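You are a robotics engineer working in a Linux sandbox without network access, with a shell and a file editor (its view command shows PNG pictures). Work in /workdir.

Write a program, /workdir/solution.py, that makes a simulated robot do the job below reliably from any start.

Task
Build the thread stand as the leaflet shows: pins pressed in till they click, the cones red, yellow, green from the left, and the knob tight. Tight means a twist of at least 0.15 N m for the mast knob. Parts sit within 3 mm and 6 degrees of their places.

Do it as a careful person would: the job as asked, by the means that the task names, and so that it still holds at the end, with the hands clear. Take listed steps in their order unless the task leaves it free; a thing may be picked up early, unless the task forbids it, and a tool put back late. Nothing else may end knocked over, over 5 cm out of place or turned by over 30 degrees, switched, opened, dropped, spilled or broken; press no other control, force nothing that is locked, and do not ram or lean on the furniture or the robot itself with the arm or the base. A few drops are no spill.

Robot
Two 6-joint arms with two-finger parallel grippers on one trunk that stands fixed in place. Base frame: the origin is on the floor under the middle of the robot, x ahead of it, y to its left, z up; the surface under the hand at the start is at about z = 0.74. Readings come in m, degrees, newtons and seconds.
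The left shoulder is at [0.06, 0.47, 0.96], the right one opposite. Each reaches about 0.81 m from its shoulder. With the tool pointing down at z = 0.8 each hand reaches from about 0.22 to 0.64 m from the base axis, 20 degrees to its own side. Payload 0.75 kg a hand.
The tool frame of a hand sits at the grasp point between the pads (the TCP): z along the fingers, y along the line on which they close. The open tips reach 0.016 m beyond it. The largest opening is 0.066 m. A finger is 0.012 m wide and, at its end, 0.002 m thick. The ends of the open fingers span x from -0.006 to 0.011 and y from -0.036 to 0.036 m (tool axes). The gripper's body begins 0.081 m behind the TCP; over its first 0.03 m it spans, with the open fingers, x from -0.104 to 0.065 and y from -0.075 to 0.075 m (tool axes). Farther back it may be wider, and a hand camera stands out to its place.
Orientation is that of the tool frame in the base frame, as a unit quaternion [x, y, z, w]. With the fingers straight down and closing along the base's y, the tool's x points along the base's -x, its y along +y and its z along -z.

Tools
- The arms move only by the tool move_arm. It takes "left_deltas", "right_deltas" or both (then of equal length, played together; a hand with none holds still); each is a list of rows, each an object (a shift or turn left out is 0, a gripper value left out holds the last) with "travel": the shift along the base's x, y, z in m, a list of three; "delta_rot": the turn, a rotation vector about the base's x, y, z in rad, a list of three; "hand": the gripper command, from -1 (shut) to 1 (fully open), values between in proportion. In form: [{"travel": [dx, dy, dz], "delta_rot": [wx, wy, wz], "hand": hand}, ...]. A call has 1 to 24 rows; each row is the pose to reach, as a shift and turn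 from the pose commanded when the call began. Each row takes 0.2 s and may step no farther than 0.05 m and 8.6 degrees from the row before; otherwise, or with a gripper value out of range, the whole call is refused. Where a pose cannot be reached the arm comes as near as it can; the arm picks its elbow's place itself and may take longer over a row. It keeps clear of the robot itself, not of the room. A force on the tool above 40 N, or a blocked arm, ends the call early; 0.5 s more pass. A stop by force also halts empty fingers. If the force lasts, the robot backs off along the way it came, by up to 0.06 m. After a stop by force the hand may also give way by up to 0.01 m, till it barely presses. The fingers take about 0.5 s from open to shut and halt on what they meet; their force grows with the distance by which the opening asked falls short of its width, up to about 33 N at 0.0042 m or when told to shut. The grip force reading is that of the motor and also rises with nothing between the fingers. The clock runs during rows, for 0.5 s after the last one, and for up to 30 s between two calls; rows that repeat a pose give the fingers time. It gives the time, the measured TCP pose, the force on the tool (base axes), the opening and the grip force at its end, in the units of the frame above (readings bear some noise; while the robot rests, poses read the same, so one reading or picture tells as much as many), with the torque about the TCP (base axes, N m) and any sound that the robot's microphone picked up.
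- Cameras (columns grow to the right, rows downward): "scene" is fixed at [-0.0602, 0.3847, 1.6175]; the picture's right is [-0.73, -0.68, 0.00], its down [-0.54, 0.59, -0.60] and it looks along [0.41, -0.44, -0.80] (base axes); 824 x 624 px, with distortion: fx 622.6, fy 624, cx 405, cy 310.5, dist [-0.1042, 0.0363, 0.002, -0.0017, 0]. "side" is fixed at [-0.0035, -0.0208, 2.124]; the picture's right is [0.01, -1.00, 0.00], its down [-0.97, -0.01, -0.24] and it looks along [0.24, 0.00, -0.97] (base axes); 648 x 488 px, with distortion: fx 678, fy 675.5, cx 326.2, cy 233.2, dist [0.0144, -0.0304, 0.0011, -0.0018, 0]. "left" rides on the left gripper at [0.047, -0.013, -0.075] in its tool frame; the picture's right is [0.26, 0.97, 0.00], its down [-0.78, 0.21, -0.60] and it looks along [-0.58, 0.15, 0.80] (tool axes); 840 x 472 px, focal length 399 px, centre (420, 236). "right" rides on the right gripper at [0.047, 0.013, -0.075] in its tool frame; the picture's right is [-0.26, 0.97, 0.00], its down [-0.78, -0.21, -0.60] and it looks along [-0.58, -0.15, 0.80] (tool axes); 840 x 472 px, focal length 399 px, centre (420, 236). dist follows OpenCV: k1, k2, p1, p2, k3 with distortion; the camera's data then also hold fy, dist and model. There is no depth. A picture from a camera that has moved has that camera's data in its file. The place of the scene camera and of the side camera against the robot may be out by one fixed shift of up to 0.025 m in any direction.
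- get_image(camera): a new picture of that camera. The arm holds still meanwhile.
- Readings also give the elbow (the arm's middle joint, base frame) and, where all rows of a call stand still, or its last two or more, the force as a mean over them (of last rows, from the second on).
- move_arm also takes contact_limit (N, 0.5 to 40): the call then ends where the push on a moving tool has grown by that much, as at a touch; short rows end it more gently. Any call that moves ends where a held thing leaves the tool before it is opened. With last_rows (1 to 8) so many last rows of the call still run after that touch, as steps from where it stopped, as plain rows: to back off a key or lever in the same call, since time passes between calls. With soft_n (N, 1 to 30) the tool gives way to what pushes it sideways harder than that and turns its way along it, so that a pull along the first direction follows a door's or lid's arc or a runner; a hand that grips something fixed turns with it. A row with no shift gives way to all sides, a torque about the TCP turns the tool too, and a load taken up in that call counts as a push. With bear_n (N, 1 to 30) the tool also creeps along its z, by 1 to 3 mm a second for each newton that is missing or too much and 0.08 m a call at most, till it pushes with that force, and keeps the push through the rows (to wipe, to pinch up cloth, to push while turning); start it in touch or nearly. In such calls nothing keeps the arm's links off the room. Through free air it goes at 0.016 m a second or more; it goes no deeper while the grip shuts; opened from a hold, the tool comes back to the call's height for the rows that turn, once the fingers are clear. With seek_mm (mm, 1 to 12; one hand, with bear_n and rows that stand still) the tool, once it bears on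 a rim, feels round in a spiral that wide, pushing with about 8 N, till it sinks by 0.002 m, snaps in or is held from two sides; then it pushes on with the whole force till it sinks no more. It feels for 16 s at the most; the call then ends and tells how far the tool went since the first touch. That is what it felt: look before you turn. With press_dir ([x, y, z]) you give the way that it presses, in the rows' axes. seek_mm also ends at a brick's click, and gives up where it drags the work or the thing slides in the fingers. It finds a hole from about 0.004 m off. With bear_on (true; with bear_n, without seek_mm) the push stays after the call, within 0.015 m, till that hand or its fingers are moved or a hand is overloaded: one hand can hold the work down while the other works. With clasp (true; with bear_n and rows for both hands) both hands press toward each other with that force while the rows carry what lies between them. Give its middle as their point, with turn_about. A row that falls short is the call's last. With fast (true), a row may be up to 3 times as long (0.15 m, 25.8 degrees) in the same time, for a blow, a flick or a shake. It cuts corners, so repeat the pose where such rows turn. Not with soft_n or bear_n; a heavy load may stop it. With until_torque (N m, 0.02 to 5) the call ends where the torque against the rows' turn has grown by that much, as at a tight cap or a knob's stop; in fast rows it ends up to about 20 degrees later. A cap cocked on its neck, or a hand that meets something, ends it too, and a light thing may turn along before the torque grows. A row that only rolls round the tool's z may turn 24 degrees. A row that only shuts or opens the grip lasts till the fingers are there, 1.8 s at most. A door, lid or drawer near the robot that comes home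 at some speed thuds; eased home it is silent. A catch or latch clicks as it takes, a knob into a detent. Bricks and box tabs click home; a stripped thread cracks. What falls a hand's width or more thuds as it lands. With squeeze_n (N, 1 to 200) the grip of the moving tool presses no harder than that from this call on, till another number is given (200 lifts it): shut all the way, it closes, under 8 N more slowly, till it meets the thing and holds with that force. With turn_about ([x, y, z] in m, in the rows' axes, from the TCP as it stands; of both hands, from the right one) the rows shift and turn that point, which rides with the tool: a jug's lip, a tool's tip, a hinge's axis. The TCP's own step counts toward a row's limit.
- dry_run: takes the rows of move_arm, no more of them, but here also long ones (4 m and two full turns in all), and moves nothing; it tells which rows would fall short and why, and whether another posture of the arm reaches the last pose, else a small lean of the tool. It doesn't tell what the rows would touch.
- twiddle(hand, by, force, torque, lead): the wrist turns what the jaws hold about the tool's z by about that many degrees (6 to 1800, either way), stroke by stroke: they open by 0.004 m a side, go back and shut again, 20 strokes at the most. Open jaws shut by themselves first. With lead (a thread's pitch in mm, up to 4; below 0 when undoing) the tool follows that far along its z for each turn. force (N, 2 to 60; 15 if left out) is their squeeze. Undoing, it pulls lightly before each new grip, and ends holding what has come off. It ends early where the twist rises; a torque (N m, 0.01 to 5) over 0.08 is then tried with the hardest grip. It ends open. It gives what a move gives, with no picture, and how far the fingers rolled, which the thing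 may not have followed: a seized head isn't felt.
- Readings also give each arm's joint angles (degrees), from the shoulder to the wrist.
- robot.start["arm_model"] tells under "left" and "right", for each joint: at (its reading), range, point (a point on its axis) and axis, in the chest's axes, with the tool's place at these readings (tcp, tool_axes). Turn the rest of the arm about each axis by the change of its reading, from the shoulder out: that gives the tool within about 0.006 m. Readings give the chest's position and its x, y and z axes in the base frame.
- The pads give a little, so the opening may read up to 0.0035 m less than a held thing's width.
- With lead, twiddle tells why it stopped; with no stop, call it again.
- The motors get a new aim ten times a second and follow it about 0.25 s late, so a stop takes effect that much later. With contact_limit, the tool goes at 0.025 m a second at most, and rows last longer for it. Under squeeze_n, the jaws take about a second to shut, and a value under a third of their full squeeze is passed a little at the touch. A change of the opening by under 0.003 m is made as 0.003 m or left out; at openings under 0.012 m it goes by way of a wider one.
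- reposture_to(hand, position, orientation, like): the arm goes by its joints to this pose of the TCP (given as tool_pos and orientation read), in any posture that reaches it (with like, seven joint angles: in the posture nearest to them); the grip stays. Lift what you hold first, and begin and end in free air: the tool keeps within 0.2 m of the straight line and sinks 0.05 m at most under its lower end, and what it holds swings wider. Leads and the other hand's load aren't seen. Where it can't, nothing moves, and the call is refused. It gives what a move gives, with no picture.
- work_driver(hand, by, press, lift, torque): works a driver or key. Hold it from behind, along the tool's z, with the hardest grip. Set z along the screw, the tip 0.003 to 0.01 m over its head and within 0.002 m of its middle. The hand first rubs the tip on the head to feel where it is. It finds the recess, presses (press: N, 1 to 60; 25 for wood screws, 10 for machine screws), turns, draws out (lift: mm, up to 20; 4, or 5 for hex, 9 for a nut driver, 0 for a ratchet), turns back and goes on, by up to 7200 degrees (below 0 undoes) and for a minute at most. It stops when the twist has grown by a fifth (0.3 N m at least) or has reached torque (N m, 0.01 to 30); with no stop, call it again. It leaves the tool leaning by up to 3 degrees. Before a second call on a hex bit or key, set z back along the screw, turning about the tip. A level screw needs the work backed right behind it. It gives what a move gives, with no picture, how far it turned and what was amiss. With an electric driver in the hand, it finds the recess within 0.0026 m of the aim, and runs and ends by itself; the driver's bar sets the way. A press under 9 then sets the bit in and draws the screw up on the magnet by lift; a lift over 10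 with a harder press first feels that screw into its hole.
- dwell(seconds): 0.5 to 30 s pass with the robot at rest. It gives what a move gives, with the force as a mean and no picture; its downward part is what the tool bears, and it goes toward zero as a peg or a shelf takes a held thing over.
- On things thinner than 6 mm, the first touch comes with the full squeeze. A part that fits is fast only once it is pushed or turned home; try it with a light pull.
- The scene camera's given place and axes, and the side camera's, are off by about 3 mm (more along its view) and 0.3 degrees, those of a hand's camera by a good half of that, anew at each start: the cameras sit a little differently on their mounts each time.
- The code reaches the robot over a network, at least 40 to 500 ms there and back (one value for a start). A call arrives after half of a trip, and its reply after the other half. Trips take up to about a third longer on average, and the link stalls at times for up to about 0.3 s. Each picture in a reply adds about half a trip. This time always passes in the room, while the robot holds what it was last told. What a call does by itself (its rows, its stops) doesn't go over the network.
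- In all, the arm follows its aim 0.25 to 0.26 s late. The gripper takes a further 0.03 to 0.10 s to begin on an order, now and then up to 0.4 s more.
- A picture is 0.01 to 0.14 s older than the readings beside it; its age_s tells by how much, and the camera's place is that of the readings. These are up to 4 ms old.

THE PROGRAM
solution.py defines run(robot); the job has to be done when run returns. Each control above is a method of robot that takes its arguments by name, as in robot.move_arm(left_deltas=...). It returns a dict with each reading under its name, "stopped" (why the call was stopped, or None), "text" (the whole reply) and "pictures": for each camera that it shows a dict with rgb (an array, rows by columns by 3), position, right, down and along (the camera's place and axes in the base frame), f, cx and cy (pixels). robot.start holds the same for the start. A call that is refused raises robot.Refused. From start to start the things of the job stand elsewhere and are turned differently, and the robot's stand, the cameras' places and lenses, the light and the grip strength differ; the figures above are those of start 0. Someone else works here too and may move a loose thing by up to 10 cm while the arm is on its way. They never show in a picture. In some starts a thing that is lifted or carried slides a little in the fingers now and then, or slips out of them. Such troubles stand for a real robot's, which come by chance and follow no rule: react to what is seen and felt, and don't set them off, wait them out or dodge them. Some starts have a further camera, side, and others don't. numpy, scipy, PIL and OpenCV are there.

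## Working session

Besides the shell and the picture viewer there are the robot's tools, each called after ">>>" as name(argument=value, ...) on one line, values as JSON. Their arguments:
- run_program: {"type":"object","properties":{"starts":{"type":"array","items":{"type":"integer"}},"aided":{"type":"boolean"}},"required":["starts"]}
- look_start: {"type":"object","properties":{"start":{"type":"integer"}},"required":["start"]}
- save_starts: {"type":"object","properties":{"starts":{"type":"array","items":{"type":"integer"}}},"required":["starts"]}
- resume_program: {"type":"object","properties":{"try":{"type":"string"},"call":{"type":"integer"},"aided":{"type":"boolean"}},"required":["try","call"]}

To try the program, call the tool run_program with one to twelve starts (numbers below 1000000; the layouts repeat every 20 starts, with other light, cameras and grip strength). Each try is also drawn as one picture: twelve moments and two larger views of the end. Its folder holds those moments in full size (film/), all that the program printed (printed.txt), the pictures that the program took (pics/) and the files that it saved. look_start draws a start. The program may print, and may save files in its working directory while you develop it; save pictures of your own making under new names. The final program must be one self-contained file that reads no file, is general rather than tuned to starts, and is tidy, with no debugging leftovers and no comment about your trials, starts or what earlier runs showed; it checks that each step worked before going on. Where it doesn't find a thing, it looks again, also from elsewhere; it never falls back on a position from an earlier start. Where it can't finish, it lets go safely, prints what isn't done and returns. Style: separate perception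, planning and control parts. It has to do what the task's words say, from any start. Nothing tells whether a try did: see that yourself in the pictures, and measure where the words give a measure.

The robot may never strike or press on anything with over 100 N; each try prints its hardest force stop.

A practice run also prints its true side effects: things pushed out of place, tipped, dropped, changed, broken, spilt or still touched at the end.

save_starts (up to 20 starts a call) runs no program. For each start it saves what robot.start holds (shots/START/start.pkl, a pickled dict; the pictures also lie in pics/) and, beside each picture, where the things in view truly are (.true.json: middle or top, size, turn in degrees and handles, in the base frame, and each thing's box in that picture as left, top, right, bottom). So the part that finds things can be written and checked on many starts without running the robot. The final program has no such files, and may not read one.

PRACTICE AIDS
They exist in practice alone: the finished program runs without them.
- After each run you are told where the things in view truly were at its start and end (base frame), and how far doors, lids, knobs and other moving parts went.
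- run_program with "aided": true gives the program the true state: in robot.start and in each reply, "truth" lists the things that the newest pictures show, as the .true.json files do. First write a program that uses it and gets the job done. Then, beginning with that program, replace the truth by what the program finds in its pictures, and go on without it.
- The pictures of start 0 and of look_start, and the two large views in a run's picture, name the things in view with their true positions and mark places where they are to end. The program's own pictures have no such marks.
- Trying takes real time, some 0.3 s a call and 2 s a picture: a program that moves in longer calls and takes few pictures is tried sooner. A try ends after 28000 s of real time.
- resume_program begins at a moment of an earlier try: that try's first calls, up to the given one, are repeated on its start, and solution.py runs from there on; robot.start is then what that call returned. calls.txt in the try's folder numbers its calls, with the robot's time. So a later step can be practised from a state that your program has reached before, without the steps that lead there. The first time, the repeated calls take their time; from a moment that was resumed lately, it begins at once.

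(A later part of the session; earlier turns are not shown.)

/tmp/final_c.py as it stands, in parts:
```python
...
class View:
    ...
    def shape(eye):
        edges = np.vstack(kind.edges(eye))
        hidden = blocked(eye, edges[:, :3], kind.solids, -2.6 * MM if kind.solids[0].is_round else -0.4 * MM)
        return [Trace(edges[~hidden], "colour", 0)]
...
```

```bash
cd /workdir; ls runs/057_start64 runs/057_start64/film; cat dev/final.py; python - <<'E'
import cv2,numpy as np,glob
ims=[]
for s in range(64,74):
    f=sorted(glob.glob(f'runs/057_start{s}/film/*'))
    im=cv2.imread(f'runs/057_start{s}/film.png')[600:1000,56:584]
    cv2.putText(im,str(s),(5,25),0,0.9,(255,255,255),2);ims.append(im)
print(f)
E
```

```text
runs/057_start64:
calls.txt
film
film.png
pics
printed.txt
solution.py

runs/057_start64/film:
00_0s.png
01_56s.png
02_119s.png
03_171s.png
04_269s.png
05_420s.png
06_642s.png
07_834s.png
08_1031s.png
09_1210s.png
10_1494s.png
11_1806s.png
"""true final offsets of fitted parts from an aided log"""
import sys;sys.path.insert(0,'/workdir/dev')
import rec,numpy as np
np.set_printoptions(precision=1,suppress=True)
NOM={'spool pin':[(-20,y,48.8) for y in(85,0,-85)],'cone holder':[(-20,y,30.6) for y in(85,0,-85)],'serger cone':[(-20,y,68.1) for y in(85,0,-85)],'square mast':[(43,0,118.6)],'thread guide':[(14.5,0,204.4)],'mast knob':[(43,0,216.7)]}
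for run in sys.argv[1:]:
    first,start,L=rec.load(run);last={};b=None
    for n,name,a,r in [(0,'start',{},start)]+L:
        for t in r.get('truth',[]):
            if t['name']=='stand base': b=np.r_[t['centre'][:2],.749]
        for t in r.get('truth',[]):
            for i,p in enumerate(NOM.get(t['name'],[]) if b is not None else []):
                d=(np.array(t['centre'])-b)*1000-p
                if np.linalg.norm(d)<12: last[t['name'],i]=(d,t.get('tilt'),t.get('yaw'))
    print(run)
    for nm in NOM: print('  ',nm.ljust(13),'  '.join('%s t%s'%(v[0],v[1])+(' y%s'%v[2] if len(NOM[nm])==1 else '') for k,v in sorted(last.items()) if k[0]==nm))
['runs/057_start73/film/00_0s.png', 'runs/057_start73/film/01_59s.png', 'runs/057_start73/film/02_123s.png', 'runs/057_start73/film/03_196s.png', 'runs/057_start73/film/04_306s.png', 'runs/057_start73/film/05_467s.png', 'runs/057_start73/film/06_642s.png', 'runs/057_start73/film/07_836s.png', 'runs/057_start73/film/08_1031s.png', 'runs/057_start73/film/09_1277s.png', 'runs/057_start73/film/10_1572s.png', 'runs/057_start73/film/11_1918s.png']
```

```bash
cd /workdir; python - <<'E'
import cv2,numpy as np,glob
ims=[]
for s in range(64,74):
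    f=sorted(glob.glob(f'runs/057_start{s}/film/*'))[-1]
    im=cv2.imread(f);H,W=im.shape[:2]
    c=im[int(.08*H):int(.78*H),int(.25*W):int(.8*W)]
    c=cv2.resize(c,(380,366),interpolation=cv2.INTER_AREA)
    cv2.putText(c,str(s),(5,355),0,0.9,(255,255,255),2);ims.append(c)
cv2.imwrite('/tmp/ends57.png',np.vstack([np.hstack(ims[:5]),np.hstack(ims[5:])]))
E
```

```text
(no output)
```

View /tmp/ends57.png

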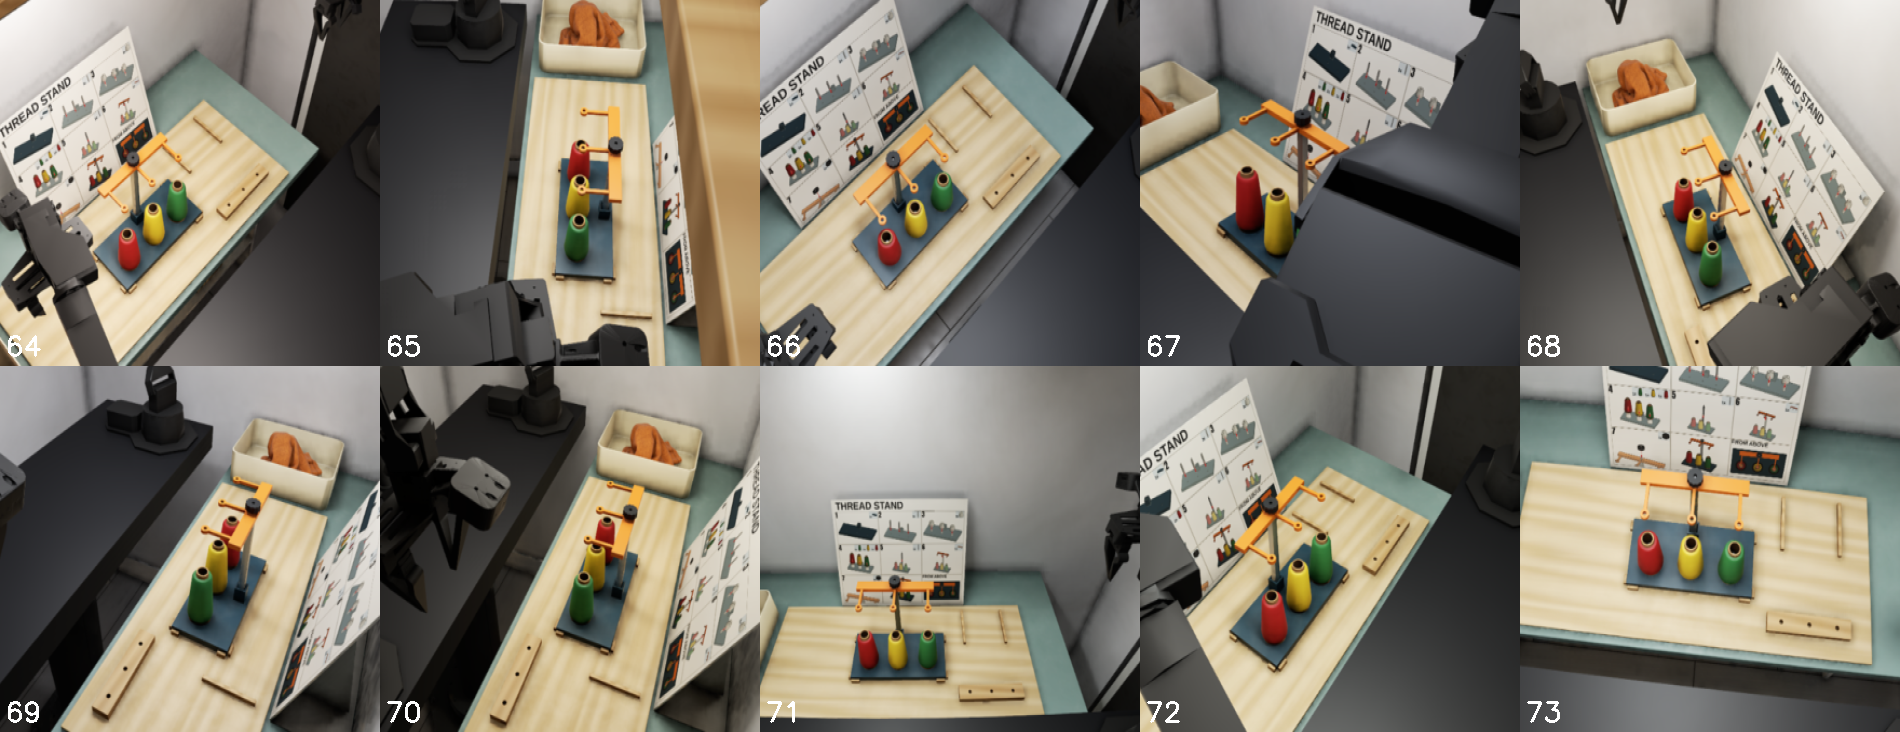

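View /workdir/runs/057_start72/film.png

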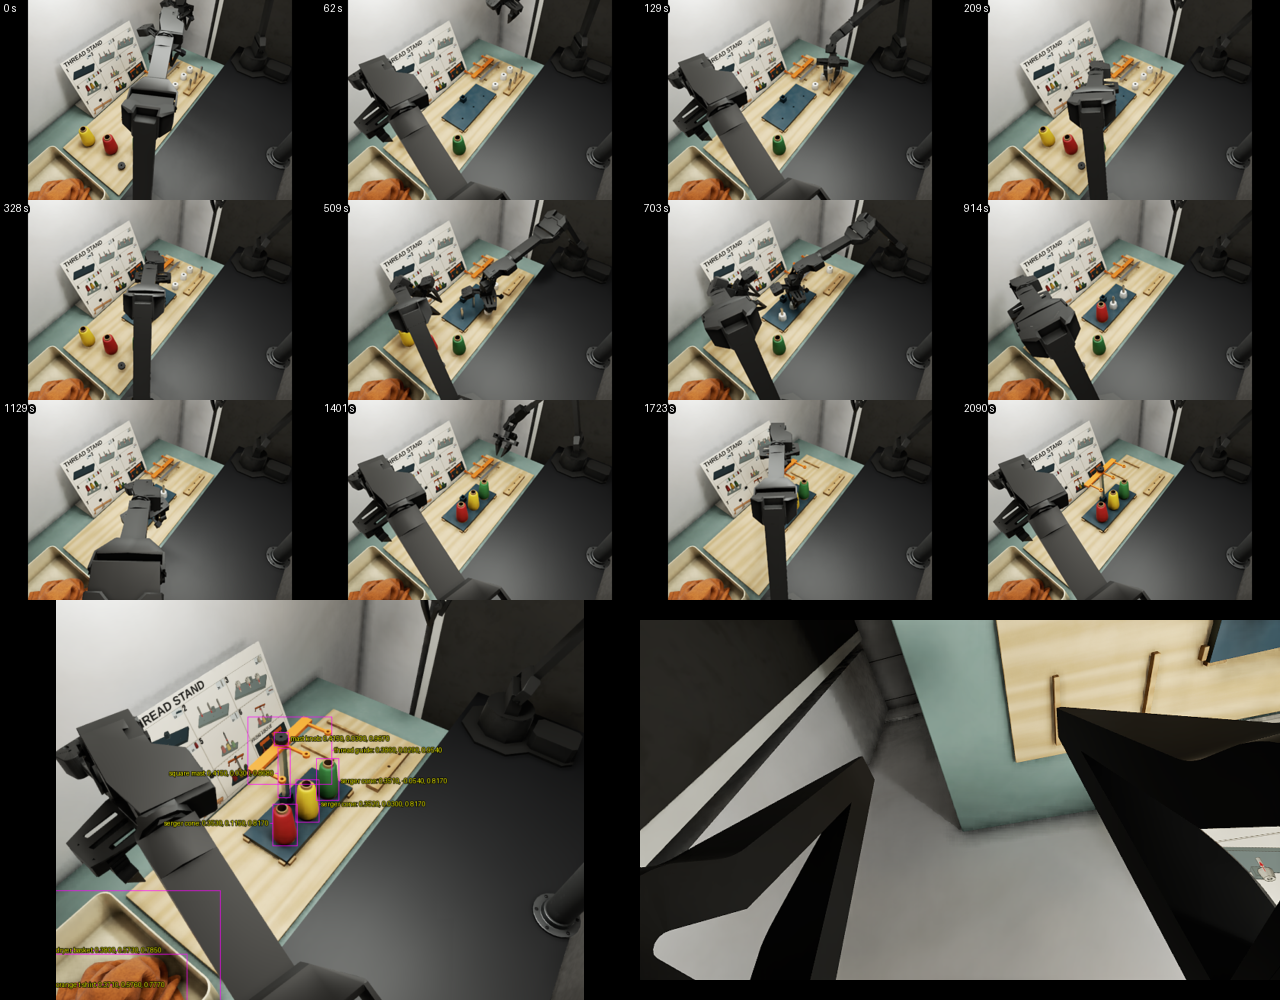

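```bash
cd /workdir; head -5 runs/057_start69/calls.txt; grep -v "move_arm$\|get_image$" runs/057_start72/calls.txt | head; ls runs/057_start69/pics | grep png | tr '\n' ' ' | cut -c1-1500; ls runs/057_start69/film; sed -n 40,330p runs/057_start69/calls.txt | grep get_image | tr '\n' ';'
```

```text
1 3.0 s move_arm
2 6.5 s move_arm
3 6.7 s get_image
4 8.4 s move_arm
5 8.6 s get_image
000_left.png 000_right.png 000_scene.png 000_side.png 004_left.png 006_left.png 009_left.png 011_left.png 015_left.png 017_left.png 021_right.png 024_right.png 028_right.png 030_right.png 033_right.png 037_left.png 039_left.png 042_left.png 044_left.png 048_right.png 051_right.png 053_right.png 056_right.png 062_left.png 078_right.png 082_right.png 083_left.png 1003_left.png 1005_left.png 1006_right.png 1022_left.png 1023_right.png 1029_right.png 1042_left.png 1044_left.png 1045_right.png 1076_left.png 1077_right.png 1084_left.png 1098_right.png 109_left.png 1100_right.png 1101_left.png 110_right.png 1117_left.png 1118_right.png 1122_left.png 1239_right.png 1241_right.png 1242_left.png 1248_right.png 1250_right.png 1251_left.png 140_left.png 143_right.png 148_right.png 163_left.png 165_left.png 166_right.png 203_left.png 204_right.png 226_left.png 229_right.png 234_right.png 248_left.png 250_left.png 251_right.png 277_left.png 278_right.png 302_right.png 305_left.png 310_right.png 324_left.png 327_left.png 328_right.png 342_left.png 343_right.png 347_left.png 363_left.png 365_left.png 368_left.png 370_left.png 372_left.png 374_left.png 377_right.png 379_right.png 381_right.png 383_right.png 385_right.png 388_right.png 393_left.png 406_right.png 409_right.png 410_left.png 441_left.png 442_right.png 446_right.png 460_left.png 464_left.png 465_right.png 512_left.png 513_right.png 518_right.png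 532_left.png 535_left.png 536_right.png 571_left.png 572_right.png 578_left.png 591_ri
00_0s.png
01_59s.png
02_123s.png
03_200s.png
04_312s.png
05_477s.png
06_773s.png
07_956s.png
08_1177s.png
09_1449s.png
10_1787s.png
11_2107s.png
40 77.5 s get_image;42 80.9 s get_image;44 84.2 s get_image;48 110.3 s get_image;61 135.6 s get_image;64 144.3 s get_image;65 145.0 s get_image;88 173.6 s get_image;89 174.1 s get_image;115 212.2 s get_image;118 218.6 s get_image;122 229.1 s get_image;135 252.2 s get_image;137 258.1 s get_image;138 258.6 s get_image;172 304.8 s get_image;173 305.3 s get_image;193 336.5 s get_image;196 342.9 s get_image;200 352.4 s get_image;213 376.1 s get_image;215 381.9 s get_image;216 382.3 s get_image;240 414.4 s get_image;241 414.7 s get_image;264 446.5 s get_image;267 452.7 s get_image;271 467.9 s get_image;284 492.7 s get_image;287 499.9 s get_image;288 500.4 s get_image;301 517.5 s get_image;302 518.0 s get_image;306 528.7 s get_image;321 552.8 s get_image;323 556.2 s get_image;325 559.6 s get_image;327 562.4 s get_image;329 566.0 s get_image;
```

```bash
cd /workdir; sed -n 172,194p runs/057_start69/calls.txt | tr '\n' ';'; cat > solution.py <<'E'
def run(robot):
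    s = robot.start
    print(s.get("time_s"), "heard:", s.get("heard"), s.get("left_wrist_force"), s.get("right_wrist_force"), s.get("stopped"))
    print([t for t in s.get("truth", []) if t["name"] == "spool pin"])
E
```

```text
172 304.8 s get_image;173 305.3 s get_image;174 310.0 s move_arm;175 311.5 s move_arm;176 315.1 s move_arm;177 316.9 s move_arm;178 318.8 s move_arm;179 320.0 s move_arm;180 321.1 s move_arm;181 322.2 s move_arm;182 323.4 s move_arm;183 324.6 s move_arm;184 325.7 s move_arm;185 326.9 s move_arm;186 328.0 s move_arm;187 329.2 s move_arm;188 330.3 s move_arm;189 331.5 s move_arm;190 332.6 s move_arm;191 334.8 s move_arm;192 336.3 s move_arm;193 336.5 s get_image;194 337.9 s move_arm;
```

>>> resume_program(try="057_start69", call=189, aided=true)

```text
start 69: the program ran to its end; ended at 332 s after 0 calls; force stops 0; side effects: cs pin1 is still touched; picture: runs/058_start69/film.png
truly, at the start (base frame, m): cone holder middle [0.414, -0.111, 0.764], turned 36.0 degrees; serger cone middle [0.484, 0.286, 0.801], turned 85.0 degrees; cone holder middle [0.389, -0.198, 0.764], turned -70.0 degrees; serger cone middle [0.52, 0.39, 0.801], turned -90.0 degrees; cone holder middle [0.395, -0.26, 0.764], turned -90.0 degrees; serger cone middle [0.327, 0.273, 0.801], turned -14.0 degrees; square mast middle [0.48, -0.188, 0.766], turned 1.0 degrees; thread guide middle [0.559, -0.185, 0.763], turned 90.0 degrees; spool pin middle [0.32, -0.12, 0.795], turned -90.0 degrees; spool pin middle [0.32, -0.18, 0.795], turned -90.0 degrees; spool pin middle [0.32, -0.24, 0.795], turned -90.0 degrees; mast knob middle [0.437, 0.406, 0.757], turned -86.0 degrees; stand base middle [0.422, 0.08, 0.772], turned -90.0 degrees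; cone stand board middle [0.43, 0.08, 0.751], turned -90.0 degrees; thread stand leaflet middle [0.675, 0.08, 0.883], turned -90.0 degrees
truly, at the end (base frame, m): cone holder middle [0.414, -0.111, 0.764], turned 36.0 degrees; serger cone middle [0.484, 0.286, 0.801], turned 85.0 degrees; cone holder middle [0.389, -0.198, 0.764], turned -70.0 degrees; serger cone middle [0.52, 0.39, 0.801], turned -90.0 degrees; cone holder middle [0.395, -0.26, 0.764], turned -90.0 degrees; serger cone middle [0.327, 0.273, 0.801], turned -14.0 degrees; square mast middle [0.48, -0.188, 0.766], turned -3.0 degrees; thread guide middle [0.559, -0.185, 0.763], turned 90.0 degrees; spool pin middle [0.402, 0.165, 0.797], turned -122.0 degrees; spool pin middle [0.401, 0.079, 0.799], turned -131.0 degrees; spool pin middle [0.32, -0.24, 0.795], turned -90.0 degrees; mast knob middle [0.437, 0.406, 0.757], turned -86.0 degrees; stand base middle [0.422, 0.08, 0.772], turned -90.0 degrees; cone stand board middle [0.43, 0.08, 0.751], turned -90.0 degrees; thread stand leaflet middle [0.675, 0.08, 0.883], turned -90.0 degrees
331.5 heard: snap [-6.4, 6.2, 8.2] [1.6, 0.9, 0.7] None
[{'name': 'spool pin', 'centre': [0.402, 0.165, 0.797], 'size': [0.012, 0.012, 0.087], 'yaw': -122.0, 'tilt': 0, 'foot_top_z': [0.754, 0.841]}, {'name': 'spool pin', 'centre': [0.401, 0.079, 0.799], 'size': [0.012, 0.012, 0.087], 'yaw': -131.0, 'tilt': 2, 'foot_top_z': [0.755, 0.842]}, {'name': 'spool pin', 'centre': [0.32, -0.24, 0.795], 'size': [0.012, 0.012, 0.087], 'yaw': -90.0, 'tilt': 0, 'foot_top_z': [0.752, 0.839]}]
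```

```bash
cd /workdir; cat > solution.py <<'E'
def run(robot):
    def show(r, tag):
        print(tag, r.get("heard"), r["left_tool_pos"], r["left_wrist_force"], r.get("stopped"),
              [(t["centre"], t["tilt"], t["foot_top_z"]) for t in r.get("truth", []) if t["name"] == "spool pin" and abs(t["centre"][1] - 0.08) < 0.02])
    show(robot.start, "start")
    for i in range(9):
        row = {"travel": [0, 0, -0.004]}
        show(robot.move_arm(left_deltas=[row, row]), i)
    row = {"travel": [0, 0, 0.048]}
    show(robot.move_arm(left_deltas=[row, {"travel": [0, 0, 0.09]}]), "up")
E
```

```text
(no output)
```

>>> resume_program(try="057_start69", call=189, aided=true)

```text
start 69: the program ran to its end; ended at 343 s after 10 calls; force stops 1, the hardest at 41 N; side effects: none; picture: runs/059_start69/film.png
truly, at the start (base frame, m): cone holder middle [0.414, -0.111, 0.764], turned 36.0 degrees; serger cone middle [0.484, 0.286, 0.801], turned 85.0 degrees; cone holder middle [0.389, -0.198, 0.764], turned -70.0 degrees; serger cone middle [0.52, 0.39, 0.801], turned -90.0 degrees; cone holder middle [0.395, -0.26, 0.764], turned -90.0 degrees; serger cone middle [0.327, 0.273, 0.801], turned -14.0 degrees; square mast middle [0.48, -0.188, 0.766], turned 1.0 degrees; thread guide middle [0.559, -0.185, 0.763], turned 90.0 degrees; spool pin middle [0.32, -0.12, 0.795], turned -90.0 degrees; spool pin middle [0.32, -0.18, 0.795], turned -90.0 degrees; spool pin middle [0.32, -0.24, 0.795], turned -90.0 degrees; mast knob middle [0.437, 0.406, 0.757], turned -86.0 degrees; stand base middle [0.422, 0.08, 0.772], turned -90.0 degrees; cone stand board middle [0.43, 0.08, 0.751], turned -90.0 degrees; thread stand leaflet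 middle [0.675, 0.08, 0.883], turned -90.0 degrees
truly, at the end (base frame, m): cone holder middle [0.414, -0.111, 0.764], turned 36.0 degrees; serger cone middle [0.484, 0.286, 0.801], turned 85.0 degrees; cone holder middle [0.389, -0.198, 0.764], turned -70.0 degrees; serger cone middle [0.52, 0.39, 0.801], turned -90.0 degrees; cone holder middle [0.395, -0.26, 0.764], turned -90.0 degrees; serger cone middle [0.327, 0.273, 0.801], turned -13.0 degrees; square mast middle [0.48, -0.188, 0.766], turned -8.0 degrees; thread guide middle [0.559, -0.185, 0.763], turned 90.0 degrees; spool pin middle [0.402, 0.165, 0.797], turned -122.0 degrees; spool pin middle [0.402, 0.079, 0.799], turned -130.0 degrees; spool pin middle [0.32, -0.24, 0.795], turned -90.0 degrees; mast knob middle [0.437, 0.406, 0.757], turned -86.0 degrees; stand base middle [0.422, 0.08, 0.772], turned -90.0 degrees; cone stand board middle [0.43, 0.08, 0.751], turned -90.0 degrees; thread stand leaflet middle [0.675, 0.08, 0.883], turned -90.0 degrees
start snap [0.4034, 0.071, 0.8586] [-6.4, 6.2, 8.2] None [([0.401, 0.079, 0.799], 2, [0.755, 0.842])]
0 None [0.4045, 0.0709, 0.8575] [-2.9, 3.1, 11.7] None [([0.402, 0.079, 0.798], 2, [0.754, 0.841])]
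1 None [0.4062, 0.0703, 0.8575] [3.0, -1.4, 17.0] None [([0.402, 0.079, 0.798], 2, [0.754, 0.841])]
2 None [0.4074, 0.069, 0.8578] [2.4, -1.4, 20.4] None [([0.403, 0.078, 0.798], 3, [0.754, 0.842])]
3 None [0.4089, 0.0674, 0.8578] [1.1, 0.0, 24.9] None [([0.404, 0.077, 0.798], 5, [0.754, 0.842])]
4 None [0.4103, 0.0663, 0.8582] [3.3, -3.7, 27.8] None [([0.405, 0.077, 0.798], 6, [0.754, 0.842])]
5 None [0.4117, 0.0655, 0.8581] [2.8, -3.0, 30.4] None [([0.405, 0.076, 0.798], 7, [0.754, 0.842])]
6 None [0.4133, 0.0637, 0.8581] [4.9, -4.2, 34.1] None [([0.406, 0.076, 0.798], 9, [0.754, 0.842])]
7 None [0.4142, 0.0628, 0.8582] [4.6, -3.8, 37.5] None [([0.406, 0.075, 0.798], 10, [0.754, 0.842])]
8 None [0.4166, 0.0637, 0.8587] [-1.1, 2.5, 2.3] stopped in row 2 (left hand): the force on the tool passed its limit at 41 N (the readings are from after the stop); the commanded pose is now the measured one [([0.406, 0.075, 0.798], 10, [0.754, 0.842])]
up None [0.4169, 0.0634, 0.9344] [0.9, -1.8, -4.8] None [([0.402, 0.079, 0.799], 1, [0.755, 0.842])]
```

```bash
cd /workdir; cp /tmp/final_c.py solution.py; md5sum solution.py runs/057_start64/solution.py runs/057_start73/solution.py; grep -n "^import\|^from" solution.py; grep -c -i "dbg\|debug\|truth\|open(" solution.py; python -c "import solution; print(callable(solution.run))"; cat runs/057_start*/printed.txt | sed 's/[0-9.]\+ mm and [0-9]* degrees/…/; s/row [0-9]*/row/' | cut -c1-110 | sort | uniq -c
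```

```text
5ececd83288642a5f0c1fd51c10b22e4  solution.py
5ececd83288642a5f0c1fd51c10b22e4  runs/057_start64/solution.py
5ececd83288642a5f0c1fd51c10b22e4  runs/057_start73/solution.py
8:from collections import Counter, namedtuple
9:from functools import lru_cache
10:from itertools import islice, product, takewhile
12:import cv2
13:import numpy as np
14:from scipy.linalg import block_diag
15:from scipy.spatial.transform import Rotation
0
True
      2 Setback: the fingers closed to 0 mm on the holder
      6 Setback: the green cone is … off
      2 Setback: the left arm has no way to its goal
      1 Setback: the left arm stopped in row (left hand): the force on the tool passed its limit at 40 N (the readings
      2 Setback: the left arm stopped in row (left hand): the held thing left the tool; the commanded pose is now the 
      1 Setback: the red cone is … off
      1 Setback: the right arm stopped in row (right hand): the force on the tool passed its limit at 40 N (the readin
      1 Setback: the right arm stopped in row (right hand): the held thing left the tool; the commanded pose is now th
      2 Setback: the yellow cone is … off
     10 The thread stand is built.
```

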